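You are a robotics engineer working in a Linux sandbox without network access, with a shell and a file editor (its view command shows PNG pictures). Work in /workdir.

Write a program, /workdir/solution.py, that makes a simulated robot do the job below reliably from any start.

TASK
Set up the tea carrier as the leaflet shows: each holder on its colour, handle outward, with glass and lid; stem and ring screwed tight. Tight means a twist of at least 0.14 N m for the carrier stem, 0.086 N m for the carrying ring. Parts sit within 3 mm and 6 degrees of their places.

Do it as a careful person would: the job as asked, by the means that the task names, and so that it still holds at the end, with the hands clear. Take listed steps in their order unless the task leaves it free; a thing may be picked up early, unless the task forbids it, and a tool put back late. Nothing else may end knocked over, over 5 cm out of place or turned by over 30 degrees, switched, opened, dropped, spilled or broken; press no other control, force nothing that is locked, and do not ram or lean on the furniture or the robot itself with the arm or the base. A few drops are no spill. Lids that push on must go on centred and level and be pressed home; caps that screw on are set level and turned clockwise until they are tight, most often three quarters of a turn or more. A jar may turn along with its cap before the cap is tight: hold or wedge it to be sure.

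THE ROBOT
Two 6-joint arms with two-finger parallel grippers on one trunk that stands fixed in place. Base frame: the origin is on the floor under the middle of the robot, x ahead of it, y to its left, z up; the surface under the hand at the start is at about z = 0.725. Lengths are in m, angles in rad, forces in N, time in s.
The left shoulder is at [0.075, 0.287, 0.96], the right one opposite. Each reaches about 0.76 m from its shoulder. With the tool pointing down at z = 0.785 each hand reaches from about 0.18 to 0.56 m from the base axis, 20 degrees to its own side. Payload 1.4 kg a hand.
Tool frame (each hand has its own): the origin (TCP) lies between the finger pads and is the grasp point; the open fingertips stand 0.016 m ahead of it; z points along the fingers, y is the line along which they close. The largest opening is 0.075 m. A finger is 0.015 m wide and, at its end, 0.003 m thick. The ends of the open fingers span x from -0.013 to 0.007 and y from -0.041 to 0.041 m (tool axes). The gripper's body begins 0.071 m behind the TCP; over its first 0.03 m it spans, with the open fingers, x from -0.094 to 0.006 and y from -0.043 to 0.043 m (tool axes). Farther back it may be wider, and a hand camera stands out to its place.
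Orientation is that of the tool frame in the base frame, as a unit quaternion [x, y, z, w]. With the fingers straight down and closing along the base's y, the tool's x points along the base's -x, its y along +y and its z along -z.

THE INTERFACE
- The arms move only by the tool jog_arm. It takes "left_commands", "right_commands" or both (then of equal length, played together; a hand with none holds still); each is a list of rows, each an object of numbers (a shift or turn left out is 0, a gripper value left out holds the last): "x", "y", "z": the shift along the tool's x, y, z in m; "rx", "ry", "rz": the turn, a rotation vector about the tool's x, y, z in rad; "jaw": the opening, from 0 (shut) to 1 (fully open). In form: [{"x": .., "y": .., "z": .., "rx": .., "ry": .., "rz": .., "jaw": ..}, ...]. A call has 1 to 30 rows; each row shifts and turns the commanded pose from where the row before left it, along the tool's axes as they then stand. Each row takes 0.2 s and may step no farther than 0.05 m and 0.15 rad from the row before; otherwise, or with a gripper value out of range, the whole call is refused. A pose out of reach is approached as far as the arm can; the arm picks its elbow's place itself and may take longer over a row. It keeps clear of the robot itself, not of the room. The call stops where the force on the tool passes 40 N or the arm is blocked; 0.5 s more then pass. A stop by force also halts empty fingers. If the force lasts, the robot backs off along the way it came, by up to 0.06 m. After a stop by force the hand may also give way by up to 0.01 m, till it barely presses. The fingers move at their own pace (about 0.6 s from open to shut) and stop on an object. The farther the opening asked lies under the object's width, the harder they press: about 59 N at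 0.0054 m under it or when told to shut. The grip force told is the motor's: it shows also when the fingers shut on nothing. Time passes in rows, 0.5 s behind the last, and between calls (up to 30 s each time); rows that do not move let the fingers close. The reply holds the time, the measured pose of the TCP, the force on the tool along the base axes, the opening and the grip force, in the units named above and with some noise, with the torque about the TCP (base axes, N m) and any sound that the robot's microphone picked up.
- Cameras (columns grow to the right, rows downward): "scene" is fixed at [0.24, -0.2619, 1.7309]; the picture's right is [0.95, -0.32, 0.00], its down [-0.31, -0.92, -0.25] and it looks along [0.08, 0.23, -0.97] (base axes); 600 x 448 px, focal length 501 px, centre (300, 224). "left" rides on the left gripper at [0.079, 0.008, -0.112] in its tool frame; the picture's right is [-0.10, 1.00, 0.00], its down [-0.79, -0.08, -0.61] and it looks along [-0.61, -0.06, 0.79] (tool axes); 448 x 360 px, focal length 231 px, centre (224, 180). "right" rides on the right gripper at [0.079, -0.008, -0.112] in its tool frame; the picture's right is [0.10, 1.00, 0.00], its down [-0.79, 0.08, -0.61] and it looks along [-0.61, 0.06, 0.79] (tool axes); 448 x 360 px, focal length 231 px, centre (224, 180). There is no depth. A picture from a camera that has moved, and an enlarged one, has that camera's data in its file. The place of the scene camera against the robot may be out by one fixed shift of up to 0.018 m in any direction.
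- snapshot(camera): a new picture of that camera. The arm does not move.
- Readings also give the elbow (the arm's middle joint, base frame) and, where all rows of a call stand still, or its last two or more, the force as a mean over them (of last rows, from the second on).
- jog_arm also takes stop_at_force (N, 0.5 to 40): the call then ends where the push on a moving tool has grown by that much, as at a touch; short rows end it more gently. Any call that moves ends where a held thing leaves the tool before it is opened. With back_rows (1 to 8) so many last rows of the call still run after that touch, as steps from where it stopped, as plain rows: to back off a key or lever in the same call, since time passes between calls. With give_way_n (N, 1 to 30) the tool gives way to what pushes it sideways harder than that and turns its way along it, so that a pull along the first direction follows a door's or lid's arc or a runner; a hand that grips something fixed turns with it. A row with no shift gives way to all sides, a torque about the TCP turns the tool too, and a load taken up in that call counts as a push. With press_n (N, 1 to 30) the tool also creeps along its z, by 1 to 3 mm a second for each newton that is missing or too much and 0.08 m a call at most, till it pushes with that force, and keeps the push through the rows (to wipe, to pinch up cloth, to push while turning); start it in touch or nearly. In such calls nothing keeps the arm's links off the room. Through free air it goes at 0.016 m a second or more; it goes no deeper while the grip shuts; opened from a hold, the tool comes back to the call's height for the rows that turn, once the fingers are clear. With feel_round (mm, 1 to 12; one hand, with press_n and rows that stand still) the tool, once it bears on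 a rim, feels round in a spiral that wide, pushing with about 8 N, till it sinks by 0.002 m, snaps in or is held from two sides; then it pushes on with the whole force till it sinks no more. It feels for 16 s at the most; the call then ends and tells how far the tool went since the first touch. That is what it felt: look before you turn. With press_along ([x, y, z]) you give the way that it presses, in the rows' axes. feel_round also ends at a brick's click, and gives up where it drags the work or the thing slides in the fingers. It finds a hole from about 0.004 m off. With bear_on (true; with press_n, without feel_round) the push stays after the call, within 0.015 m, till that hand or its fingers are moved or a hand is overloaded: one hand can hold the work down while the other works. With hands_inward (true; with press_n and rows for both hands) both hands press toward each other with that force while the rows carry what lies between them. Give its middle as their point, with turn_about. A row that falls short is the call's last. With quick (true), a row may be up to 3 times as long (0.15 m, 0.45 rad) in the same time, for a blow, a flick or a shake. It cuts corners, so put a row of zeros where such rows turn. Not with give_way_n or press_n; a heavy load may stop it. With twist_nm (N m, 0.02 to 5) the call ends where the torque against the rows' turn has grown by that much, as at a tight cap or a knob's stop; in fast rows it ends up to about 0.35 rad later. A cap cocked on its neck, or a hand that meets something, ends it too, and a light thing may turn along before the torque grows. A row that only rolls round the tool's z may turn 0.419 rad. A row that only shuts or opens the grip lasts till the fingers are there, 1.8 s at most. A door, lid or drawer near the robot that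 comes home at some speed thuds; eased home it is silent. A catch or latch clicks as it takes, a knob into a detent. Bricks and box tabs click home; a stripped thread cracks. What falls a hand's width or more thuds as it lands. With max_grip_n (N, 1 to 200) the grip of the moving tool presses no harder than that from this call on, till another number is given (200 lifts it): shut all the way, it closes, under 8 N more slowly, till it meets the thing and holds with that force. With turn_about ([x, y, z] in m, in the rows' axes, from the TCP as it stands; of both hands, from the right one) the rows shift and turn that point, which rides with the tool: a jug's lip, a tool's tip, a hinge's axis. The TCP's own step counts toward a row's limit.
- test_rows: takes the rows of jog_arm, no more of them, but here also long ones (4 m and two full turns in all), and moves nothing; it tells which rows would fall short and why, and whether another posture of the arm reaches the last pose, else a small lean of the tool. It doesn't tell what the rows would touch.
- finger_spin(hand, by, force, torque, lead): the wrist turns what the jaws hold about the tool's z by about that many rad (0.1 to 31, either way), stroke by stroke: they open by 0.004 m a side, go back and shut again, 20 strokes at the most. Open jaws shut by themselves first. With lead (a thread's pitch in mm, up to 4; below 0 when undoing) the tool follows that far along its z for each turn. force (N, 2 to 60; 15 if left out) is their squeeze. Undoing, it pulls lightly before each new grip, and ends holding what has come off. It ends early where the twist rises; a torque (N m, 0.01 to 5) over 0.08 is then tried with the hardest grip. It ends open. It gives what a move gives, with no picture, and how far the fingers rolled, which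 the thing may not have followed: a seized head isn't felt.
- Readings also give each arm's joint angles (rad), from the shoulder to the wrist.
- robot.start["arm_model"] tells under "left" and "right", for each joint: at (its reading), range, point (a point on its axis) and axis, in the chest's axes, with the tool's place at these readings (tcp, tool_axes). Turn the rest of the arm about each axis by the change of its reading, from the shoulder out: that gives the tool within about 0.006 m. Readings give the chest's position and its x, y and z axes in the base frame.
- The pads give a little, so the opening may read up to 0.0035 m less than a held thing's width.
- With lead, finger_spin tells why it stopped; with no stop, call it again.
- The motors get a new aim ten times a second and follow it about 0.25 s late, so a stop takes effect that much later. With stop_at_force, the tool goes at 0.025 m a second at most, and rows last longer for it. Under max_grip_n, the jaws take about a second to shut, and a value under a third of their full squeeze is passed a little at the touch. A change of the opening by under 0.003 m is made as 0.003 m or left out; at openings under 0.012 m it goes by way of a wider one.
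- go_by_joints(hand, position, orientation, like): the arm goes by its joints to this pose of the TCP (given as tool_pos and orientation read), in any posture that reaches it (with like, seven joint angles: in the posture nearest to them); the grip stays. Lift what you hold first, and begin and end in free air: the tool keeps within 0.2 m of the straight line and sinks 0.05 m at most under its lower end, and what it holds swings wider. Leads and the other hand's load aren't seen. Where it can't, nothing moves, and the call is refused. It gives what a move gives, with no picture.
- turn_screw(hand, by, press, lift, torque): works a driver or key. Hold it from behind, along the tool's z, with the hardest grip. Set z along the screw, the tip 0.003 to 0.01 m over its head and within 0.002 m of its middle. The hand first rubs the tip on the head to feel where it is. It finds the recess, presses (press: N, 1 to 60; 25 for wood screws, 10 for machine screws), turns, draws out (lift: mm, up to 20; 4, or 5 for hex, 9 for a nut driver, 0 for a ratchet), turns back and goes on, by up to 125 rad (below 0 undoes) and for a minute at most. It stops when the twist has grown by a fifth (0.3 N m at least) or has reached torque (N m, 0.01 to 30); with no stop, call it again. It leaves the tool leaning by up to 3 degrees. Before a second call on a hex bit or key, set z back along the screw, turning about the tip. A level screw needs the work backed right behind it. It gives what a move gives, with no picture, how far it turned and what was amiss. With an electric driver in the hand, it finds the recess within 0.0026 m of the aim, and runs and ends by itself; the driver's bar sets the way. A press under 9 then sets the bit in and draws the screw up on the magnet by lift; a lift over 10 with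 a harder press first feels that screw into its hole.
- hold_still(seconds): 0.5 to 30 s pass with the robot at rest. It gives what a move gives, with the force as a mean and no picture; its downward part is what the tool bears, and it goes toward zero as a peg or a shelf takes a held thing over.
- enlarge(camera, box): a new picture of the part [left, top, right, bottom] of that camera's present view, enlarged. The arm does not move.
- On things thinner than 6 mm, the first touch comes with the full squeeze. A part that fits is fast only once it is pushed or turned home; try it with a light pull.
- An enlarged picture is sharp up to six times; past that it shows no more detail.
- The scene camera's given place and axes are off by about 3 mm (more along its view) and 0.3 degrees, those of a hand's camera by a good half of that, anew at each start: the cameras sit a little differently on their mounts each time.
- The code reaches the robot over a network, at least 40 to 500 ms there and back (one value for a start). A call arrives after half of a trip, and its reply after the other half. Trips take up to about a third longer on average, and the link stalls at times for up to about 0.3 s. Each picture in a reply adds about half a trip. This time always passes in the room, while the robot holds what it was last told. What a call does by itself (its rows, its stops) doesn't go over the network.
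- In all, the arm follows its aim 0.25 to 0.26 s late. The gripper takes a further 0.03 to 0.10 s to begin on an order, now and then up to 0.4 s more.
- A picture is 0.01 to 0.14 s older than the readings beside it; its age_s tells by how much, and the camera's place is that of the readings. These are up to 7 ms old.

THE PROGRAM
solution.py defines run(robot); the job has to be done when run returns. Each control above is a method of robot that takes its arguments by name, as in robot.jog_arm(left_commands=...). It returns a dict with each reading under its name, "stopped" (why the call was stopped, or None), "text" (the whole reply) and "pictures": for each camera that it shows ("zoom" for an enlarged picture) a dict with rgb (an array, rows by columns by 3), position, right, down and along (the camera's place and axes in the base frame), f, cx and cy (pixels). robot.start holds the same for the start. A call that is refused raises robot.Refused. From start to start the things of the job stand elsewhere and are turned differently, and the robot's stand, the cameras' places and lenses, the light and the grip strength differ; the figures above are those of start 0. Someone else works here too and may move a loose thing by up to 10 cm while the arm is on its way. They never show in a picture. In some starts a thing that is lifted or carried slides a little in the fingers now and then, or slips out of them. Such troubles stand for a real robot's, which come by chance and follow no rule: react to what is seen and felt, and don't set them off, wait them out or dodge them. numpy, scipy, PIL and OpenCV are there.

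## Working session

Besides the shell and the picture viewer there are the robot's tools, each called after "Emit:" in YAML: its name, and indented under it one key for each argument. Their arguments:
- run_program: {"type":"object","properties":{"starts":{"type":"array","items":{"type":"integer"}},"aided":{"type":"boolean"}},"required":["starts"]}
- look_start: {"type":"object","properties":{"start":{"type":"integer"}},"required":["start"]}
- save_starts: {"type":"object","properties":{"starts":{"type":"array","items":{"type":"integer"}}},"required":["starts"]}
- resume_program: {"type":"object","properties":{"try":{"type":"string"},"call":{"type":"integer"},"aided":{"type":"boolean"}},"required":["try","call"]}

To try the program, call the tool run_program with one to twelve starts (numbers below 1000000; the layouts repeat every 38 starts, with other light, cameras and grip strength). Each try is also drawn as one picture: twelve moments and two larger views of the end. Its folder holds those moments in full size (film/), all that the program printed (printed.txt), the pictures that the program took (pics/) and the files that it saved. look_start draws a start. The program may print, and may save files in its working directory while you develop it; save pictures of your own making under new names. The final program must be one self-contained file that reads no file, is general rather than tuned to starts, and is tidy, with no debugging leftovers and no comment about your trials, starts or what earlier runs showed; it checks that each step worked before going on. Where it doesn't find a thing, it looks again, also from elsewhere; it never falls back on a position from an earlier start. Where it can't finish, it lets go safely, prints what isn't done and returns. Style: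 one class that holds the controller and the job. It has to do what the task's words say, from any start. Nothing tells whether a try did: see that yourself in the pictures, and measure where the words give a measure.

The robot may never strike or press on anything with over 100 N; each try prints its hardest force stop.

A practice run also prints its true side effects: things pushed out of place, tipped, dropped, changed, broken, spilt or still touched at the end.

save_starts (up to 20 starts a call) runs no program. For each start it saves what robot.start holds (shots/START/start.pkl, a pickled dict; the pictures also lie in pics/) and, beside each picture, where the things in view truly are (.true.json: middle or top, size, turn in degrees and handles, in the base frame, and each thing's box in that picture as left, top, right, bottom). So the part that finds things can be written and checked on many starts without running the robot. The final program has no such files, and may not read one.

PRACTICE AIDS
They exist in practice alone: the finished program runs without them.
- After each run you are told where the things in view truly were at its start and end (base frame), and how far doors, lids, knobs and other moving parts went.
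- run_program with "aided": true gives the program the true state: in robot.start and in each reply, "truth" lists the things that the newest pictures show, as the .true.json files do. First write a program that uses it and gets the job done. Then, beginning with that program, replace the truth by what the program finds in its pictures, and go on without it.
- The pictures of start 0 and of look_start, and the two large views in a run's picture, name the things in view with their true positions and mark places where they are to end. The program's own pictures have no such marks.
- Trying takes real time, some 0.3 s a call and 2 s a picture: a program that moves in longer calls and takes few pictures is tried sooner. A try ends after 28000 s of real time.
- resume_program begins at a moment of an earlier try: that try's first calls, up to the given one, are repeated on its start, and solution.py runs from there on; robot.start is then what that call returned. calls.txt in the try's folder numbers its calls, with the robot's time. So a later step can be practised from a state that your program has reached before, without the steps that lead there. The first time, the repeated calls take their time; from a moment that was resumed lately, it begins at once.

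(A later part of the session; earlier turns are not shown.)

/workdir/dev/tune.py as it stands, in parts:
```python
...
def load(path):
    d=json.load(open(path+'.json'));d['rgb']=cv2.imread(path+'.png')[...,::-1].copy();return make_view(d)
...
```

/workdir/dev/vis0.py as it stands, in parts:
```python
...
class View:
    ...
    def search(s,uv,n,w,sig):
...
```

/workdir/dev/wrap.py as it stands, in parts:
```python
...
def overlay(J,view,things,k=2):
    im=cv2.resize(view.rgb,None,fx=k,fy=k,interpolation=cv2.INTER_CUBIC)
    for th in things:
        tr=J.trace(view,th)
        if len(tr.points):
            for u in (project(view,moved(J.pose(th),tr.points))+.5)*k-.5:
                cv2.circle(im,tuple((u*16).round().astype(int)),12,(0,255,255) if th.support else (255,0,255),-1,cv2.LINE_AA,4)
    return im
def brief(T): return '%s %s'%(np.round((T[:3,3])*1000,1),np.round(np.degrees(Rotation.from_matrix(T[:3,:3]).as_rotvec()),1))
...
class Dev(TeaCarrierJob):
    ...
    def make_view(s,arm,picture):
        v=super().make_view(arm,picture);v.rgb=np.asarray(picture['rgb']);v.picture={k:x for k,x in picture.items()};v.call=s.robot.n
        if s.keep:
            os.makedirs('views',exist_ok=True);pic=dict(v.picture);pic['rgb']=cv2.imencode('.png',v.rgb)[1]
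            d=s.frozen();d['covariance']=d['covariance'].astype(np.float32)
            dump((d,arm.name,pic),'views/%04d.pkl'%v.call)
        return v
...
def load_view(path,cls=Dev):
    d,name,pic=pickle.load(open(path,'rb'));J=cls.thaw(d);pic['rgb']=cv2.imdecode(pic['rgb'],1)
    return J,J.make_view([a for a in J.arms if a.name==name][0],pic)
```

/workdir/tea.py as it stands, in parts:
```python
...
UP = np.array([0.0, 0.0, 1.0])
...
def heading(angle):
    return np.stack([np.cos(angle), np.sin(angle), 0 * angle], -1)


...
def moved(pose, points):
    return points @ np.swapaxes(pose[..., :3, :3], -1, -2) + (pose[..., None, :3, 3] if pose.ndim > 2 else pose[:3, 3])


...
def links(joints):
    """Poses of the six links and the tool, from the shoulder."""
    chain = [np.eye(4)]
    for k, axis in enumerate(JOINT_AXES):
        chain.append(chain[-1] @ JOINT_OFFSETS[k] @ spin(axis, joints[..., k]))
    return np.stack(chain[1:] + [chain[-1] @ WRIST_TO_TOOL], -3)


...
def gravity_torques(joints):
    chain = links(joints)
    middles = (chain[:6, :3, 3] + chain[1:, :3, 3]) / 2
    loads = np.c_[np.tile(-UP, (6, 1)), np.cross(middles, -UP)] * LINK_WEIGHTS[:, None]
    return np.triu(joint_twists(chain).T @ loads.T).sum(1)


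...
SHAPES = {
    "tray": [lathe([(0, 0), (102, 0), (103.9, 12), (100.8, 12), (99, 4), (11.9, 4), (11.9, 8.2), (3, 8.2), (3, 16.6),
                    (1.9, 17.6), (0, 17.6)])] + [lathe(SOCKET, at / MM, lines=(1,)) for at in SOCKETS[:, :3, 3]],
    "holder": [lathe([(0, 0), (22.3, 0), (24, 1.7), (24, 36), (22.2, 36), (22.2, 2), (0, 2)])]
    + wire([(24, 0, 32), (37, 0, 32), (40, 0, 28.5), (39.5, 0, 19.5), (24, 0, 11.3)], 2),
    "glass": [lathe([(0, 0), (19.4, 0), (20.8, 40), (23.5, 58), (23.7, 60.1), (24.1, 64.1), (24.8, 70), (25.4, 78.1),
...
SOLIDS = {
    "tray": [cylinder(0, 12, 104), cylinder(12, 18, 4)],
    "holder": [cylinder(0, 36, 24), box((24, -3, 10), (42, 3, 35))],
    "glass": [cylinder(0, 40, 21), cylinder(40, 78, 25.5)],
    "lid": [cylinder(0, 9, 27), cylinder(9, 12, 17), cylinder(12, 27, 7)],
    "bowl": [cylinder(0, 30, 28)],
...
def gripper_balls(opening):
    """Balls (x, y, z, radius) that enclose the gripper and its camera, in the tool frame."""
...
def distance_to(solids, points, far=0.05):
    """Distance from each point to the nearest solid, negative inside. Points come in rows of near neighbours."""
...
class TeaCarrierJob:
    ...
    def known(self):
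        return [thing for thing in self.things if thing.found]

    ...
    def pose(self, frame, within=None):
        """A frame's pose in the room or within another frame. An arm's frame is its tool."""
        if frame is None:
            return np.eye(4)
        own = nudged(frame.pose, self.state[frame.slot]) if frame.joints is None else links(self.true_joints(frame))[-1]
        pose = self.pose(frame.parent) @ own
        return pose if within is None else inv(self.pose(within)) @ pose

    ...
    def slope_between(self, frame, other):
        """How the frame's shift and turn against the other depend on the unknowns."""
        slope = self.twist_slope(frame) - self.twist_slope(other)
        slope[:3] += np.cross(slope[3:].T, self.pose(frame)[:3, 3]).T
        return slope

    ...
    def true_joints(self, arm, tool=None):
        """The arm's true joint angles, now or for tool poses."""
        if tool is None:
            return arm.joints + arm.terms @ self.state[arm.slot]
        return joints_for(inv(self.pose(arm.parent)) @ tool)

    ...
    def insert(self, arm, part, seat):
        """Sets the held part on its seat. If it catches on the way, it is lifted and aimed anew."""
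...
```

```bash
cd /workdir && awk '$1>=839 && $1<=976' runs/034_start140/log.txt | grep -v "  miss\|  low" | cut -c1-150; cat dev/mm.py; ls runs/034_start140/over | awk '$1>"0840" && $1<"0946"' | tr '\n' ' '
```

```text
839 t1685 follow 839 [1230, 1230] 0.4s tray:0.76 [ 0.   0.3 -0. ] holder:0.49 [ 0.   0.3 -0. ] holder:0.73 [0.  0.3 0. ] holder:0.57 [0.  0.3 0. ] gla
839 t1685 JUDGED cover True 0.78 [-0.2  0.5 -0.3] [  0.1  -0.1 140.3] 0.2
839 t1685 CHECKPOINT ring
839 t1685 PLAN ring left 10.34306655025787 relay 40.000000000000014
844 t1713 follow 844 [74, 115, 0, 0, 0] 0.1s ring:0.50 [ 7.5  3.1 -9.1]
845 t1713 MISHAP the ring is not where it was
849 t1724 follow 849 [0, 0, 0, 0, 0, 0, 0, 0, 0, 0, 0, 0, 0, 0] 0.8s tray:0.00 [0. 0. 0.]
851 t1727 follow 851 [337, 337, 327, 344, 340, 339, 348, 335, 338, 345, 328, 337, 333, 331] 0.6s tray:0.67 [-0.9  2.3 -1.1]
854 t1738 follow 854 [1089, 1090] 0.4s tray:0.76 [-0.2  0.3  0.1] holder:0.49 [-0.2  0.4  0.1] holder:0.57 [-0.2  0.3  0.1] glass:0.54 [-0.2  0.4  0.1
856 t1741 follow 856 [917, 915] 0.4s tray:0.73 [0.6 0.3 0.3] holder:0.52 [0.6 0.3 0.2] holder:0.42 [0.6 0.3 0.3] holder:0.42 [0.6 0.3 0.3] glass:0.50 
858 t1746 follow 858 [887, 883] 0.4s tray:0.80 [ 0.1  0.  -0. ] holder:0.41 [ 0.1 -0.  -0. ] holder:0.43 [ 0.1 -0.   0. ] holder:0.56 [0.1 0.  0. ] gl
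866 t1758 ring (177, 140) 0.51734084 0.6564912604719738
866 t1758 SOUGHT ring True 0.66 [602.1 -16.  738.5] [84.6 68.5 54.9]
866 t1758 PLAN ring left 17.756873760948217 relay 40.000000000000014
871 t1787 follow 871 [0, 0, 0, 90, 0] 0.1s ring:0.48 [17.7 -4.6  7.8]
872 t1787 PLAN ring right 17.68283751157573 drag 45.00000000000001
876 t1818 follow 876 [0, 0, 0, 0, 0] 0.1s ring:0.00 [0. 0. 0.]
876 t1818 MISHAP the ring is not where it was
882 t1835 follow 882 [0, 0, 0, 0, 0, 0, 0, 0, 0, 0, 0, 0, 0, 0] 0.6s tray:0.00 [0. 0. 0.]
884 t1838 follow 884 [367, 367, 369, 366, 354, 368, 369, 365, 370, 360, 363, 360, 356, 364] 0.5s tray:0.69 [-0.1 -0.4 -0. ]
887 t1849 follow 887 [1144, 1144] 0.4s tray:0.75 [ 0.1 -0.2  0. ] holder:0.29 [ 0.1 -0.2  0. ] holder:0.50 [ 0.1 -0.2  0. ] holder:0.47 [ 0.1 -0.2  0.
889 t1853 follow 889 [859, 861] 0.4s tray:0.81 [0.2 0.1 0.1] holder:0.38 [0.2 0.1 0.1] holder:0.45 [0.1 0.1 0.1] holder:0.48 [0.1 0.1 0.1] glass:0.71 
891 t1855 follow 891 [1049, 1048] 0.4s tray:0.77 [0.  0.9 0.2] holder:0.48 [0.1 0.9 0.2] holder:0.46 [0.  0.9 0.3] holder:0.61 [-0.   0.8  0.3] glass:
899 t1866 ring (165, 148) 0.54027706 0.6798085014264027
899 t1866 SOUGHT ring True 0.68 [602.7 -15.6 738.5] [84.6 68.5 54.9]
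899 t1866 PLAN ring left 18.891121743255106 relay 40.000000000000014
904 t1896 follow 904 [0, 0, 0, 0, 0] 0.1s ring:0.00 [0. 0. 0.]
904 t1896 MISHAP the ring is not where it was
909 t1906 follow 909 [0, 0, 0, 0, 0, 0, 0, 0, 0, 0, 0, 0, 0, 0] 0.8s tray:0.00 [0. 0. 0.]
911 t1909 follow 911 [343, 343, 342, 336, 356, 351, 340, 348, 343, 348, 342, 343, 342, 351] 0.6s tray:0.69 [-0.6  0.1 -0.4]
914 t1921 follow 914 [1048, 1047] 0.4s tray:0.76 [-0.2 -0.  -0.1] holder:0.50 [-0.2 -0.  -0.1] holder:0.47 [-0.2 -0.  -0.1] holder:0.59 [-0.3 -0.  -0.
916 t1925 follow 916 [937, 936] 0.9s tray:0.72 [-0.1 -0.2 -0.2] holder:0.51 [-0.1 -0.2 -0.1] holder:0.45 [-0.1 -0.2 -0.2] holder:0.41 [-0.1 -0.2 -0.2]
918 t1927 follow 918 [1060, 1062] 0.4s tray:0.74 [-0.8  0.3 -0.1] holder:0.49 [-0.8  0.3 -0.2] holder:0.45 [-0.8  0.3 -0.2] holder:0.48 [-0.8  0.3 -0.
926 t1940 ring (180, 144) 0.53242624 0.6516515109748716
926 t1940 SOUGHT ring True 0.65 [601.2 -14.9 738.5] [84.6 68.5 54.9]
926 t1940 PLAN ring left 18.850020588600042 relay 40.000000000000014
931 t1970 follow 931 [0, 110, 0, 89, 0] 0.1s ring:0.50 [15.1 -3.5  2.2]
932 t1970 PLAN ring right 18.149989639818084 drag 35.00000000000002
937 t2014 follow 937 [0, 152, 0, 0, 0] 0.1s ring:0.54 [-12.8   5.8  -0.8]
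938 t2014 PLAN ring left 18.154298311317376 drag 45.00000000000001
944 t2060 follow 944 [133, 129, 0, 79, 0] 0.1s ring:0.52 [ 1.4  0.4 -0.9]
947 t2065   sink -0.002 [ 1.98 -0.49  1.21 -0.2  -0.25  0.03] [0.2, 0.7, 0.8]
949 t2068   dragged [ 2.7  -9.88 -0.76 -1.66 -1.05 -0.84] [0.3, -1.5, 1.1]
959 t2083 ring (177, 135) 0.5091086 0.6172893250890549
959 t2083 ring (157, 133) 0.35925564 0.3381912721626794
959 t2083 SOUGHT ring True 0.62 [597.3  32.6 738.5] [78.5 78.5 62.9]
959 t2083 PLAN ring left 7.546203208586551 relay 40.00000000000002
962 t2102 follow 962 [121, 127, 47, 58, 0] 0.1s ring:0.51 [ 1.8 -1.2 -0.1]
965 t2104 follow 965 [115, 115, 115, 113, 0] 0.1s ring:0.55 [0.2 0.1 0. ]
966 t2107   at [-1.44 -0.34  0.62 -0.01  0.39  0.01]
967 t2109   opening 0.0363 21.9
969 t2112 follow 969 [65, 83, 0, 0, 54, 0, 66, 39, 66, 44, 0, 0, 28, 40, 83, 0, 45, 53, 75, 0, 0, 0, 38, 0, 48, 57] 0.7s ring:0.54 [ 0.  -0.3 -1. ]
971 t2121   sink 0.008 [ 1.1   0.38 11.44  0.14 -0.47  0.59] [0.1, -0.3, -0.2]
972 t2122   sink -0.004 [ 3.73 -1.24 -0.19 -0.31 -0.93 -0.24] [0.1, 0.4, 2.6]
976 t2127 follow 976 [92, 91, 93, 0, 67] 0.1s ring:0.40 [0.9 0.3 0.8]
976 t2127 PLAN ring left 0.9733031386186941 seat 15.069557592884465
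"montage over runs: cols scale RUN:call ..."
import sys,glob,os
sys.path.insert(0,'/workdir/dev')
from wrap import *
from lib import montage
ims=[];lab=[]
for a in sys.argv[3:]:
    r,n=a.split(':');run=glob.glob('/workdir/runs/%s'%r.replace('_','_start'))[0];raw=n.startswith('r');n=n.lstrip('r');lo,hi=(n.split('-')*2)[:2]
    for n in range(int(lo),int(hi)+1):
        f='%s/over/%04d.jpg'%(run,n);g='%s/views/%04d.pkl'%(run,n)
        if os.path.exists(f) and not raw: ims.append(cv2.imread(f)[...,::-1])
        elif os.path.exists(g): ims.append(cv2.resize(cv2.imdecode(pickle.load(open(g,'rb'))[2]['rgb'],1),None,fx=2,fy=2,interpolation=cv2.INTER_CUBIC))
        else: continue
        lab.append('%s:%d'%(r,n))
montage(ims,'/workdir/dev/m.png',int(sys.argv[1]),float(sys.argv[2])/2,lab)
0844.jpg 0849.jpg 0851.jpg 0854.jpg 0856.jpg 0858.jpg 0871.jpg 0876.jpg 0882.jpg 0884.jpg 0887.jpg 0889.jpg 0891.jpg 0904.jpg 0909.jpg 0911.jpg 0914.jpg 0916.jpg 0918.jpg 0931.jpg 0937.jpg 0944.jpg 
```

```bash
cd /workdir && python dev/mm.py 3 1.1 034_140:844 034_140:r845 034_140:871 034_140:876 034_140:904 034_140:931 034_140:937 034_140:944 034_140:r860
```

```text
(no output)
```

View /workdir/dev/m.png

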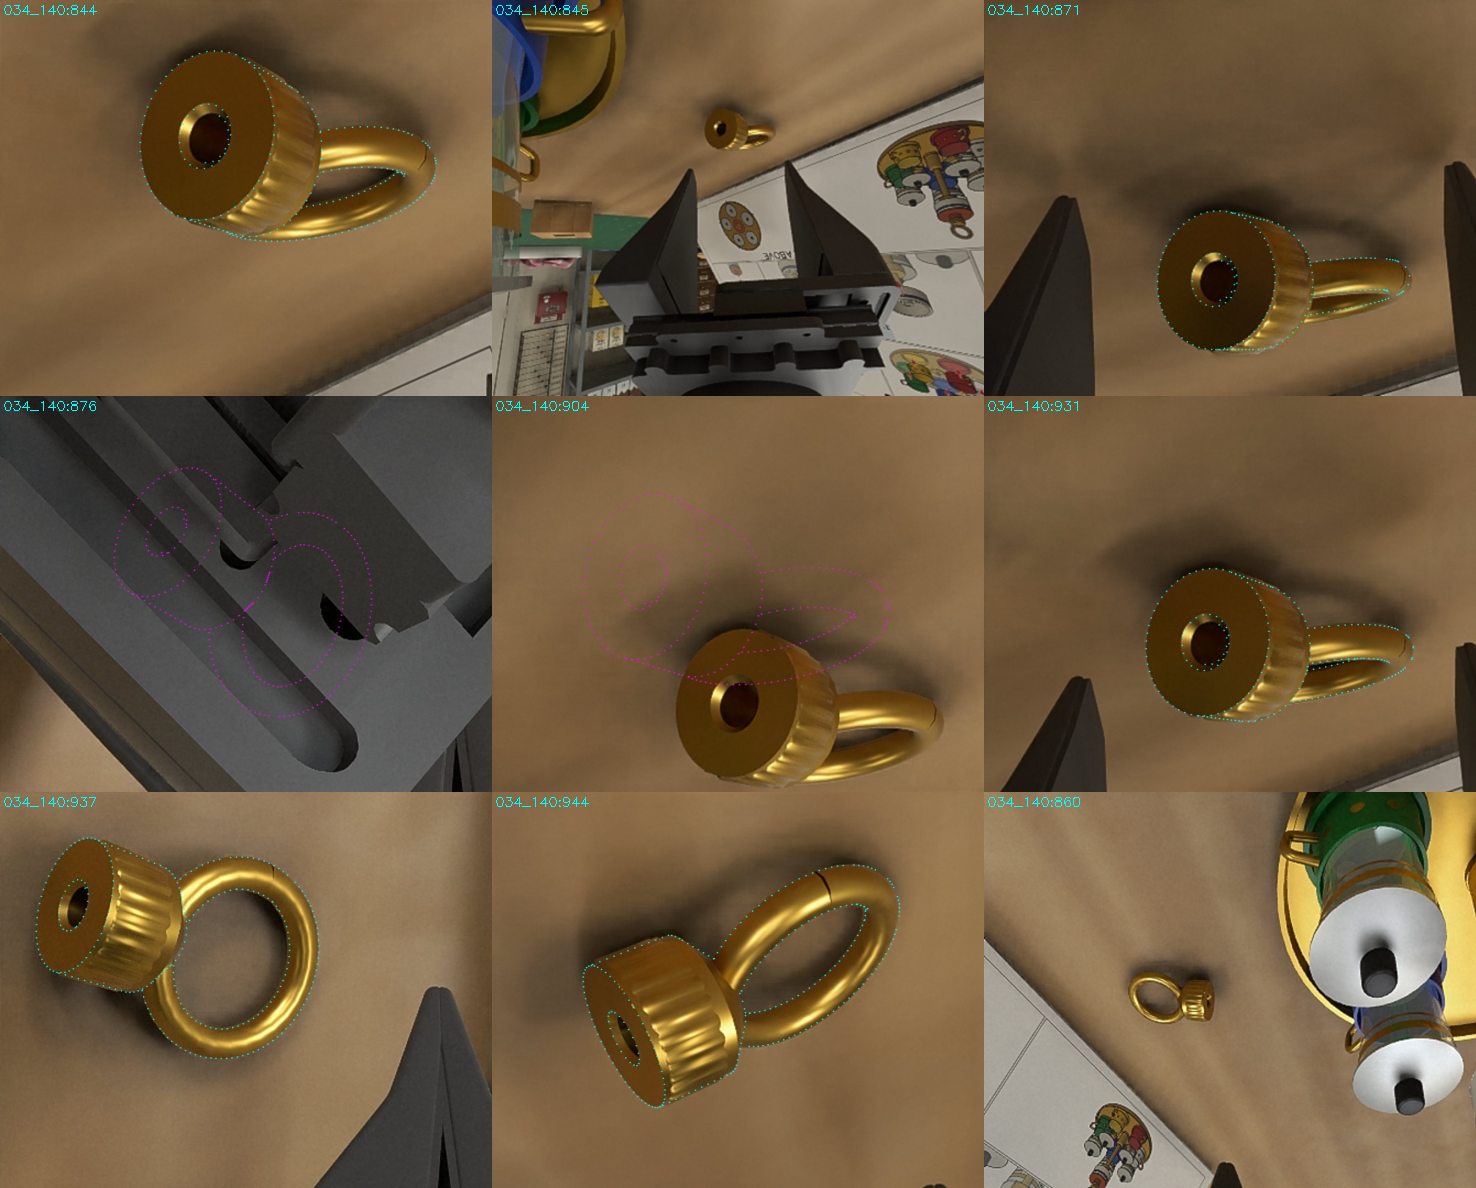

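```bash
cd /workdir && cat > /tmp/a.py <<'E'
import sys
sys.path.insert(0,'/workdir/dev')
from wrap import *
for n in (844,845,871,876,904,931,937,944,962):
    J,v=load_view('runs/034_start140/views/%04d.pkl'%n);a=v.arm
    j=J.true_joints(a);balls=gripper_balls(a.opening);P=moved(J.pose(a),balls[:,:3])
    res=[]
    for t in J.known():
        if t is J.ring: continue
        so=[Item(pose=J.pose(t)@s.pose,half=s.half) for s in SOLIDS[t.kind]]
        d=(distance_to(so,P[None])[0]-balls[:,3]);res.append((round(d.min()*1e3),t.name,(balls[d.argmin()]*1e3).round()))
    res.sort(key=lambda r:r[0])
    print(n,a.name,np.degrees(j).round(),'F',J.reply[a.name+'_wrist_force'],J.reply[a.name+'_moment'],res[:3])
    sl=J.slope_between(a,J.ring);print('    sd',np.sqrt(np.diag(sl@J.covariance@sl.T))*[1e3,1e3,1e3,57,57,57], 'grav',gravity_torques(j))
E
python /tmp/a.py; sed -n 842,846p runs/034_start140/calls.txt | cut -c1-300
```

```text
844 left [-28.  80. -62. -55.  -9. -10.] F [2.6, -2.7, -0.7] [0.01, 0.03, 0.04] [(15, 'lid for the blue place', array([  79.,  -12., -112.,   15.])), (16, 'glass for the blue place', array([  79.,  -12., -112.,   15.])), (42, 'holder for the blue place', array([  79.,  -12., -112.,   15.]))]
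    sd [3.75 4.14 2.88 3.29 3.29 3.98] grav [ 0.   14.43  5.98  0.82  0.05 -0.  ]
845 left [-28.  80. -62. -55.  -9. -10.] F [2.6, -2.7, -0.7] [0.01, 0.03, 0.04] [(15, 'lid for the blue place', array([  79.,  -12., -112.,   15.])), (16, 'glass for the blue place', array([  79.,  -12., -112.,   15.])), (42, 'holder for the blue place', array([  79.,  -12., -112.,   15.]))]
    sd [0.66 0.75 0.71 0.56 0.48 0.54] grav [ 0.   14.43  5.98  0.82  0.05 -0.  ]
871 left [-28.  80. -60. -53.  -9. -10.] F [-15.7, 9.4, 0.3] [-0.03, -0.04, -0.01] [(19, 'lid for the blue place', array([ -8., -36., -88.,  17.])), (23, 'glass for the blue place', array([ -8., -36., -88.,  17.])), (37, 'tray', array([  7., -36., -10.,   0.]))]
    sd [3.39 3.28 2.67 3.29 3.29 3.98] grav [ 0.   14.31  5.85  0.71  0.05 -0.  ]
876 right [ 15.  71. -33. -76.  24. -94.] F [-1.2, -0.1, -0.1] [0.01, 0.01, 0.03] [(41, 'lid for the green place', array([ -8., -36., -88.,  17.])), (45, 'glass for the green place', array([ -8., -36., -88.,  17.])), (53, 'tray', array([-100.,    0., -190.,   42.]))]
    sd [1.19 1.32 1.28 0.85 0.58 0.82] grav [ 0.   13.75  5.65  0.92 -0.29  0.09]
904 left [-28.  79. -62. -54.  -9. -10.] F [-7.0, 3.5, -0.6] [-0.04, 0.0, 0.01] [(20, 'lid for the blue place', array([  79.,  -12., -112.,   15.])), (22, 'glass for the blue place', array([  79.,  -12., -112.,   15.])), (52, 'holder for the blue place', array([  79.,  -12., -112.,   15.]))]
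    sd [4.11 4.38 2.81 3.29 3.29 3.98] grav [ 0.   14.4   5.98  0.82  0.05 -0.  ]
931 left [-28.  81. -63. -53.  -8. -10.] F [-2.5, 1.7, -0.7] [0.0, 0.03, 0.0] [(19, 'lid for the blue place', array([  79.,  -12., -112.,   15.])), (20, 'glass for the blue place', array([  79.,  -12., -112.,   15.])), (40, 'holder for the blue place', array([  79.,  -12., -112.,   15.]))]
    sd [3.43 3.58 2.71 3.29 3.29 3.98] grav [ 0.   14.4   5.92  0.76  0.05 -0.  ]
937 right [  19.   69.  -37.  -65.   13. -103.] F [0.1, 0.6, -0.1] [-0.04, -0.01, 0.01] [(38, 'lid for the green place', array([ -8., -36., -88.,  17.])), (43, 'glass for the green place', array([ -8., -36., -88.,  17.])), (53, 'tray', array([-100.,    0., -190.,   42.]))]
    sd [1.09 1.24 1.25 0.67 0.51 0.59] grav [ 0.   13.79  5.76  0.85 -0.23  0.08]
944 left [-26.  69. -40. -68. -24. -55.] F [-0.2, 0.2, -0.1] [0.0, 0.0, 0.01] [(39, 'lid for the blue place', array([ -8., -36., -88.,  17.])), (43, 'glass for the blue place', array([ -8., -36., -88.,  17.])), (53, 'tray', array([-100.,    0., -190.,   42.]))]
    sd [0.95 1.05 1.13 0.52 0.41 0.56] grav [ 0.   13.93  5.93  0.93  0.09  0.05]
962 left [-26.  65. -35. -70.   3.   5.] F [0.1, -0.4, 1.1] [-0.01, 0.0, 0.0] [(19, 'lid for the blue place', array([  79.,  -12., -112.,   15.])), (21, 'glass for the blue place', array([  79.,  -12., -112.,   15.])), (41, 'lid for the white place', array([  79.,  -12., -112.,   15.]))]
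    sd [4.3  4.79 3.02 3.29 3.29 3.98] grav [ 0.   13.65  5.84  0.88 -0.02 -0.  ]
842 1710.7 s jog_arm
843 1713.1 s jog_arm
844 1713.2 s enlarge
845 1713.5 s snapshot
846 1716.5 s jog_arm
```

```bash
cd /workdir && ls runs/034_start140/film; python - <<'E'
import cv2,numpy as np
im=cv2.imread('start0/pics/000_scene.png');print(im.shape)
cv2.imwrite('dev/m.png',cv2.resize(im,None,fx=2,fy=2,interpolation=cv2.INTER_CUBIC))
E
```

```text
00_0s.png
01_54s.png
02_124s.png
03_230s.png
04_364s.png
05_568s.png
06_880s.png
07_1091s.png
08_1348s.png
09_1662s.png
10_2171s.png
11_2586s.png
(448, 600, 3)
```

View /workdir/runs/034_start140/film.png

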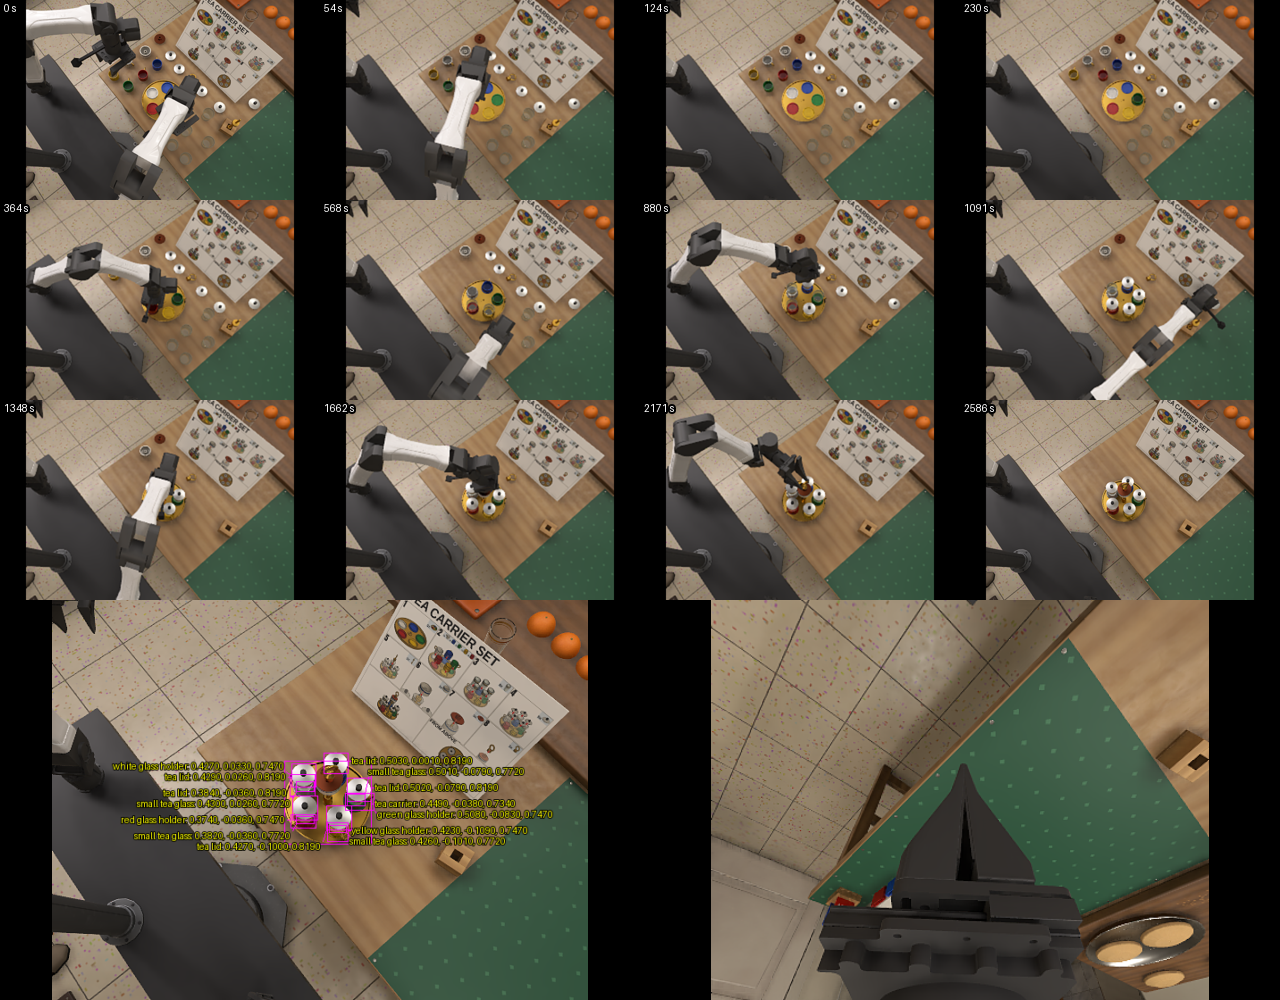

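```bash
cd /workdir && cat > /tmp/a.py <<'E'
import sys
sys.path.insert(0,'/workdir/dev')
from wrap import *
J,v=load_view('runs/034_start140/views/0844.pkl')
d,name,pic=pickle.load(open('runs/034_start140/views/0845.pkl','rb'));pic['rgb']=cv2.imdecode(pic['rgb'],1)
v2=J.make_view(v.arm,pic)
im=overlay(J,v2,[t for t in J.known() if t.kind in SHAPES],3)
cv2.imwrite('dev/m.png',im[:700,:1000,::-1])
for n in (844,871,904,931,937,944,962,965):
    J,v=load_view('runs/034_start140/views/%04d.pkl'%n);a=v.arm
    print(n,a.name,np.degrees(a.joints).round(1),np.degrees(J.reply[a.name+'_joint angles']).round(1),(a.reading[:3,3]-(a.parent.pose@links(a.joints)[-1])[:3,3])*1e3,J.pose(a)[:3,3]*1e3,J.pose(a.camera)[:3,3]*1e3, J.pose(J.ring)[:3,3]*1e3)
print(brief(J.pose(J.leaflet)))
E
python /tmp/a.py
```

```text
844 left [-30.2  79.1 -62.3 -59.3  -7.7 -11.2] [ 30.2  79.    0.   28.   30.4  82.3 -11.2] [ 0. -0.  0.] [624.29 -15.16 774.73] [528.65  80.09 813.7 ] [599.   -15.61 738.5 ]
871 left [-29.7  79.5 -60.1 -57.4  -7.3 -11.4] [ 29.8  79.7   0.   29.5  32.8  82.7 -11.4] [0. 0. 0.] [611.12  -1.26 753.27] [517.57  91.24 802.56] [602.14 -15.99 738.5 ]
904 left [-29.7  77.8 -61.9 -58.4  -7.9 -11.3] [ 29.7  77.7   0.   28.3  31.5  82.1 -11.4] [ 0. -0.  0.] [625.07 -10.57 784.67] [529.08  84.32 823.64] [602.66 -15.58 738.5 ]
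931 left [-29.9  80.4 -63.  -57.5  -7.2 -11.4] [ 30.   80.5   0.   26.8  32.6  83.  -11.3] [ 0. -0.  0.] [618.34  -7.22 761.45] [523.47  86.19 806.33] [601.16 -14.88 738.5 ]
937 right [  17.    68.7  -37.5  -63.1   12.5 -100.5] [ 17.   68.7   0.   52.4  27.   77.5 100.5] [ 0. -0.  0.] [638.64 -26.04 796.53] [559.96   5.17 908.88] [615.9  -18.23 740.4 ]
944 left [-27.8  67.9 -40.5 -72.4 -22.4 -55.8] [ 27.8  67.9   0.   49.6  17.5  67.7 -55.8] [ 0.  0. -0.] [631.39  -6.96 793.5 ] [607.11 127.39 826.79] [603.38 -12.35 740.01]
962 left [-28.1  64.5 -35.4 -74.4   4.7   3.9] [28.2 64.4  0.  54.8 15.4 94.7  3.9] [-0.  0.  0.] [627.38  35.08 790.25] [502.32  89.19 824.33] [597.31  32.65 738.5 ]
965 left [-28.1  65.6 -32.7 -78.3   4.8   6.8] [28.1 65.5  0.  57.4 11.6 94.7  6.8] [ 0. -0. -0.] [625.17  34.55 770.79] [498.24  84.64 804.11] [598.96  31.5  738.32]
[698.7 -40.5 725. ] [0. 0. 4.]
```

View /workdir/dev/m.png

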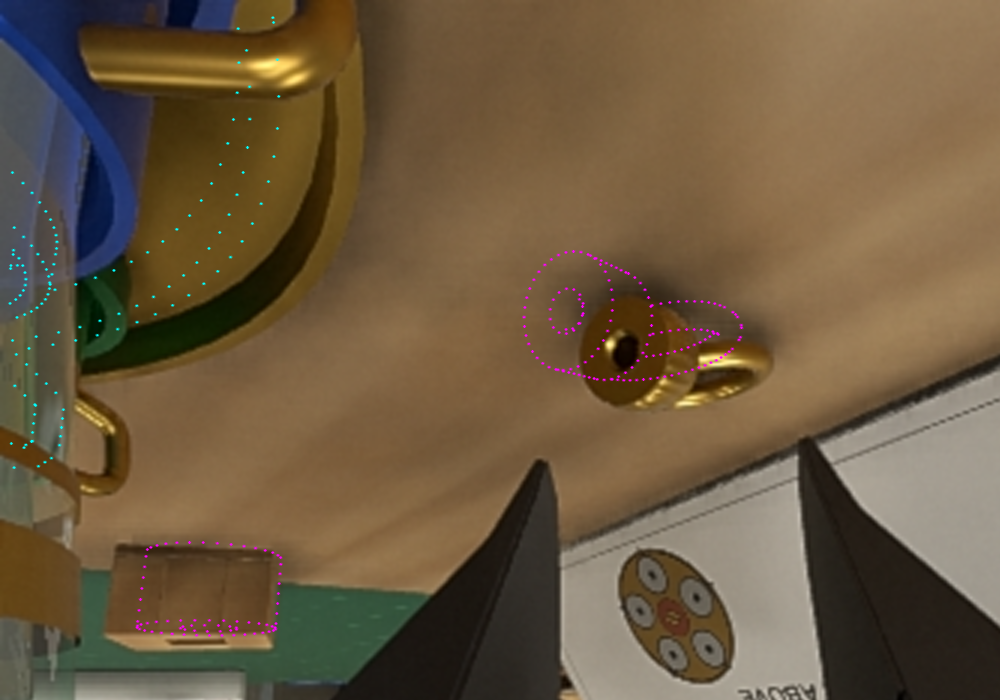

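```bash
cd /workdir && ls -d runs/03*/views | wc -l; cat > /tmp/a.py <<'E'
import sys,glob,re
sys.path.insert(0,'/workdir/dev')
from wrap import *
rows=[]
for run in sorted(glob.glob('runs/03*')):
    if not os.path.exists(run+'/views'): continue
    L=open(run+'/log.txt').read().split('\n')
    for i,l in enumerate(L):
        if ' PLAN ' in l:
            f=[x for x in L[i+1:i+6] if ' follow ' in x]
            if not f: continue
            m=re.search(r'follow (\d+) .*s (\w+):([\d.]+) \[([^\]]*)\]$',f[0])
            if not m: continue
            try: d,name,pic=pickle.load(open(run+'/views/%04d.pkl'%int(m[1]),'rb'))
            except Exception as e: continue
            a=[a for a in d['arms'] if a.name==name][0];sh=np.array(m[4].split(),float);j=np.degrees(a.joints)
            out=heading(a.joints[0]);off=np.degrees(d['state'][a.slot][:6])
            if j[2]<-42: rows.append((j[2],run[5:],m[1],name[0],m[2],m[3],j.round(),round(sh@out,1),round(sh@np.cross(UP,out),1),sh[2],round(off[2],1),d['reply'][name+'_wrist_force']))
for r in sorted(rows,key=lambda r:r[0]): print(*r[1:])
E
python /tmp/a.py
```

```text
44
030_start49 524 r lid 0.38 [ -2.  83. -67. -68.  26.  22.] -4.1 -1.6 -2.6 -0.2 [-3.2, 0.3, 0.2]
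034_start133 904 r ring 0.48 [ 22.  77. -64. -16. -12. 104.] -1.3 -1.0 -2.3 0.3 [-2.9, -0.7, 0.8]
032_start24 834 r ring 0.34 [-12.  78. -63. -32.  35.  60.] -0.4 0.6 0.3 0.5 [-3.4, 1.3, 0.8]
034_start140 931 l ring 0.50 [-30.  80. -63. -57.  -7. -11.] 14.8 4.5 2.2 -0.4 [-2.5, 1.7, -0.7]
034_start87 496 r lid 0.69 [ -2.  80. -63. -70.  25.  21.] -0.6 0.3 0.1 -0.1 [0.8, 0.5, 0.2]
034_start140 844 l ring 0.50 [-30.  79. -62. -59.  -8. -11.] 4.9 6.4 -9.1 -0.3 [2.6, -2.7, -0.7]
034_start140 904 l ring 0.00 [-30.  78. -62. -58.  -8. -11.] 0.0 0.0 0.0 -0.4 [-7.0, 3.5, -0.6]
034_start140 871 l ring 0.48 [-30.  80. -60. -57.  -7. -11.] 17.7 4.8 7.8 -0.4 [-15.7, 9.4, 0.3]
034_start102 870 l ring 0.55 [-30.  76. -59. -61.  -8. -11.] 7.8 1.5 -1.8 -0.2 [3.3, -1.4, 0.1]
031_start39 851 r ring 0.57 [  0.  75. -59. -37.  37.  58.] -0.0 -1.7 0.2 0.2 [-3.2, 1.2, 0.4]
034_start140 519 r lid 0.69 [  3.  81. -58. -71.  -7.  86.] 0.5 2.3 -0.2 0.4 [-0.7, 0.2, 0.4]
031_start41 474 r lid 0.76 [ -4.  71. -58. -36.   9.  24.] 1.9 1.7 0.1 0.3 [0.9, 0.0, 1.1]
033_start64 92 r lid 0.66 [  3.  80. -57. -71.  -7.  85.] 3.3 0.7 0.2 0.1 [-1.2, -0.5, 1.1]
034_start102 594 r lid 0.68 [  3.  79. -57. -71.  -7.  85.] 0.7 0.9 -0.2 0.5 [0.3, -0.6, 0.0]
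032_start25 767 r ring 0.56 [  5.  73. -55. -17. -14.  83.] -1.8 1.0 1.0 0.5 [0.2, 0.5, 0.4]
032_start25 735 r ring 0.55 [  5.  73. -54. -18. -14.  84.] -1.9 0.9 0.7 0.5 [0.9, 0.4, 0.3]
032_start20 326 r glass 0.45 [  1.  74. -54. -82.   0.  -0.] -3.3 0.2 -1.6 0.3 [0.0, -0.3, 0.8]
034_start87 779 r ring 0.53 [  2.  71. -54. -34.  18.  50.] 0.1 2.2 0.9 -0.1 [1.2, -0.2, -1.0]
030_start49 777 r ring 0.58 [  2.  72. -54. -35.  19.  49.] 0.6 0.4 1.2 0.1 [2.1, 0.6, -0.4]
034_start79 510 r lid 0.67 [ -5.  69. -54. -39.   9.  24.] 1.2 3.6 0.2 0.8 [0.9, -0.8, -1.0]
032_start24 192 l holder 0.57 [-13.  80. -53. -82.  10.  96.] 2.1 -0.3 -1.4 -0.1 [-1.5, -0.3, 0.0]
034_start62 813 r ring 0.58 [-10.  71. -52. -40.  26.  47.] 4.1 2.1 0.5 0.5 [-0.5, 0.3, -0.5]
031_start41 761 r ring 0.58 [ -9.  72. -51. -48.  29.  45.] -0.7 1.5 1.0 0.1 [-4.3, 1.2, 0.1]
034_start58 332 r glass 0.40 [  1.  73. -51. -84.   1.   0.] -1.7 1.4 -0.5 0.3 [1.6, 0.2, 0.7]
034_start62 194 l holder 0.59 [-13.  78. -50. -84.   9.  96.] 4.4 -0.4 -0.4 0.2 [-1.3, 1.6, 1.0]
032_start20 799 r ring 0.61 [ 14.  73. -50. -31. -23. 108.] 3.2 1.1 0.2 0.4 [0.2, -0.2, -0.4]
031_start47 471 r lid 0.56 [  3.  74. -49. -79.  14.  11.] -3.1 2.9 -0.0 0.6 [-0.5, 0.5, 1.3]
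032_start26 586 l tray 0.72 [-43.  45. -49. -10.   1.   1.] 0.5 0.5 0.3 0.0 [-1.0, 1.3, 0.0]
034_start133 496 l lid 0.70 [ -5.  75. -49. -77.  -8. -97.] -0.1 0.1 -0.1 0.4 [-0.9, 0.4, 0.7]
032_start26 910 l tray 0.73 [-43.  45. -49. -10.   1.   1.] -0.3 0.6 -0.1 0.1 [-0.3, 0.7, -0.9]
032_start26 784 l tray 0.73 [-43.  44. -48. -10.   1.   0.] -0.1 -0.1 -0.1 0.1 [-1.8, 0.6, -1.0]
032_start26 550 l tray 0.74 [-43.  45. -48. -10.   1.   0.] 0.5 0.6 0.3 0.1 [0.0, 0.1, 0.4]
034_start140 539 r lid 0.62 [  5.  73. -48. -67. -36. -29.] -0.8 -2.0 -0.4 0.4 [-3.3, -1.1, 0.7]
034_start62 216 l holder 0.57 [-15.  74. -48. -82.   7.   8.] -0.0 0.8 -1.1 0.3 [1.7, 0.0, 0.3]
032_start26 748 l tray 0.73 [-43.  44. -48. -10.   1.   1.] 0.0 0.4 0.0 0.1 [-1.7, 0.9, -1.7]
034_start58 800 r ring 0.43 [ 15.  73. -48. -33. -26. 112.] 0.1 1.2 0.1 0.2 [-0.2, -0.9, 0.0]
032_start26 640 l tray 0.73 [-43.  44. -48. -10.   1.   1.] 0.7 0.4 0.4 0.1 [0.4, -1.3, 0.1]
032_start26 676 l tray 0.72 [-43.  44. -48. -10.   1.   1.] 0.7 -1.0 0.4 0.1 [1.5, -1.2, 1.8]
032_start26 946 l tray 0.73 [-44.  44. -48. -10.   1.   1.] 0.1 -0.8 0.1 0.1 [1.2, -1.0, 0.7]
031_start41 726 r ring 0.58 [ -1.  74. -48. -69. -14. -72.] 3.8 1.2 1.2 0.2 [0.2, -0.7, -0.2]
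032_start26 532 l tray 0.72 [-43.  44. -48. -10.   0.   1.] 0.2 1.0 0.1 0.1 [-2.6, 1.3, -1.3]
032_start26 730 l tray 0.71 [-43.  44. -48. -10.   1.   1.] 0.2 0.8 0.3 0.1 [2.4, -2.2, 1.8]
032_start26 604 l tray 0.73 [-43.  44. -48. -10.   1.   1.] 0.6 0.6 0.3 0.0 [-0.8, 1.3, 0.1]
033_start26 121 r lid 0.67 [ -4.  77. -48. -76.  -6. -93.] 0.3 0.1 0.5 0.2 [0.7, -0.2, -0.7]
032_start26 712 l tray 0.73 [-43.  44. -48. -10.   1.   1.] -0.1 0.4 0.0 0.1 [0.1, 0.5, 0.6]
032_start26 694 l tray 0.73 [-43.  44. -48. -10.   1.   0.] -0.1 1.0 0.0 0.1 [-0.7, 1.0, 0.3]
032_start24 216 l holder 0.47 [-15.  74. -47. -82.   9.  10.] -2.6 0.1 -0.8 0.1 [-0.6, 0.3, -0.1]
034_start79 765 r ring 0.53 [ -2.  74. -47. -70. -14. -72.] 3.1 3.9 1.4 0.6 [-3.0, -0.9, 0.0]
032_start26 802 l tray 0.72 [-43.  43. -47. -10.   1.   0.] 0.1 0.1 0.1 0.1 [0.2, -0.3, -0.7]
032_start26 622 l tray 0.73 [-43.  43. -47. -10.   1.   0.] 0.0 0.4 0.1 0.0 [-0.9, -0.5, 0.6]
033_start26 129 r lid 0.68 [ -4.  76. -47. -76.  -6. -93.] 0.3 -0.5 0.6 0.2 [3.3, -0.5, -0.7]
032_start26 856 l tray 0.73 [-43.  44. -47. -11.   1.   1.] -0.1 -0.1 -0.1 0.1 [-1.2, 0.4, -1.0]
033_start26 114 r lid 0.69 [ -4.  76. -47. -77.  -6. -93.] -0.2 -0.2 -0.4 0.2 [-3.4, 0.2, 0.4]
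034_start62 198 l holder 0.63 [-15.  79. -47. -99.  -5. -63.] 0.4 -5.5 0.3 0.3 [-1.9, 0.3, 0.9]
033_start26 92 r lid 0.63 [ -4.  75. -47. -77.  -5. -93.] 0.3 -0.5 0.2 0.2 [-3.9, 0.5, 0.1]
032_start26 766 l tray 0.73 [-43.  43. -47. -11.   1.   1.] -0.4 0.7 -0.1 0.1 [-0.3, 1.5, 0.1]
032_start26 892 l tray 0.73 [-43.  44. -47. -11.   1.   1.] -0.3 0.7 -0.1 0.1 [0.0, 0.0, -0.5]
032_start26 838 l tray 0.73 [-43.  44. -47. -11.   1.   0.] -0.1 0.4 0.0 0.1 [-0.6, 0.6, 0.1]
032_start26 820 l tray 0.73 [-43.  44. -46. -11.   1.   1.] 0.2 -0.2 0.2 0.1 [1.0, 1.2, 0.3]
032_start26 874 l tray 0.72 [-43.  43. -46. -11.   1.   1.] 1.7 -0.2 1.1 0.1 [2.8, -2.5, 2.1]
032_start26 658 l tray 0.73 [-43.  43. -46. -11.   1.   0.] -0.1 0.0 -0.0 0.1 [-0.3, 2.1, -0.8]
032_start26 568 l tray 0.74 [-43.  44. -46. -11.   1.   0.] 0.1 0.4 0.1 0.1 [-0.4, 1.2, -1.6]
033_start26 98 r lid 0.61 [ -4.  76. -46. -77.  -6. -93.] 0.1 0.3 0.4 0.2 [-0.9, -0.2, -0.2]
034_start62 169 l holder 0.51 [-28.  66. -46. -16.  -9.  62.] -2.9 -0.1 -0.9 0.2 [-1.5, 1.8, 0.2]
033_start26 106 r lid 0.67 [ -4.  76. -46. -77.  -6. -93.] 0.2 -0.3 0.3 0.2 [0.8, -1.1, -1.5]
034_start133 477 l lid 0.66 [ -4.  76. -46. -86.  -8. -96.] -2.9 -1.8 -0.6 0.4 [-3.9, 0.2, 0.7]
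033_start26 137 r lid 0.66 [ -4.  76. -46. -77.  -6. -93.] -0.4 0.1 -0.5 0.1 [0.7, 0.6, -0.6]
033_start26 145 r lid 0.69 [ -4.  76. -46. -77.  -6. -93.] -0.1 -0.0 -0.2 0.1 [-2.4, 1.3, 0.2]
030_start48 492 r lid 0.66 [  1.  71. -46. -78.  -3.  -4.] -0.8 4.0 0.2 0.5 [-0.1, -0.3, 0.3]
032_start26 928 l tray 0.73 [-43.  43. -45. -11.   1.   1.] -0.1 -0.6 -0.0 0.1 [-0.3, 1.0, -0.8]
030_start57 492 l lid 0.70 [ -6.  76. -45. -87.  -3. -92.] -0.6 0.7 -0.3 -0.0 [-0.5, 0.0, 1.7]
030_start48 495 r lid 0.67 [  1.  71. -44. -80.  -1.  -1.] 0.0 0.0 0.2 0.5 [1.1, 0.2, -0.3]
034_start79 783 r ring 0.50 [  1.  72. -44. -62.  -2.  90.] -0.3 0.8 0.1 0.6 [2.6, 0.5, -0.9]
032_start22 430 r lid 0.67 [ -3.  72. -44. -80.  19.  14.] -0.2 1.7 0.0 0.5 [-0.7, 1.1, -0.1]
034_start102 894 r ring 0.55 [ 16.  72. -44. -57.  18. -91.] -0.2 3.3 0.1 0.3 [0.2, -0.6, 0.9]
030_start48 752 r ring 0.58 [  5.  66. -44. -49.  15.  31.] 1.0 1.3 0.6 0.4 [-0.1, 0.7, -0.8]
031_start39 537 l lid 0.66 [-25.  66. -44. -65. -10.  -8.] -1.6 -2.0 -0.4 -0.3 [-1.3, 0.3, 0.9]
033_start19 90 l lid 0.70 [ -4.  75. -44. -87.  -9. -96.] -0.6 -1.8 0.4 -0.0 [-1.1, -0.2, 0.3]
031_start39 815 r ring 0.51 [  6.  71. -44. -64.   3.  92.] -4.0 4.1 1.0 0.3 [0.2, 0.2, 0.0]
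032_start24 196 l holder 0.58 [ -15.   77.  -44. -100.   -5.  -63.] -0.2 -0.1 -0.5 0.1 [-0.5, 0.8, 0.6]
033_start95 90 l lid 0.68 [ -4.  75. -43. -87.  -9. -96.] -0.7 -1.6 0.7 0.2 [0.1, 0.1, 1.3]
030_start57 859 r ring 0.54 [ 18.  64. -43. -21.   7.  98.] 1.7 -0.6 -0.3 0.5 [-1.0, 0.3, -0.3]
032_start24 167 l holder 0.51 [-28.  64. -43. -18.  -9.  61.] 0.1 -1.5 -0.2 0.1 [-0.6, 1.0, 0.4]
032_start21 754 r ring 0.47 [ -2.  70. -42. -61.   4. 103.] 5.1 2.1 2.2 0.5 [3.4, -0.6, 0.2]
```

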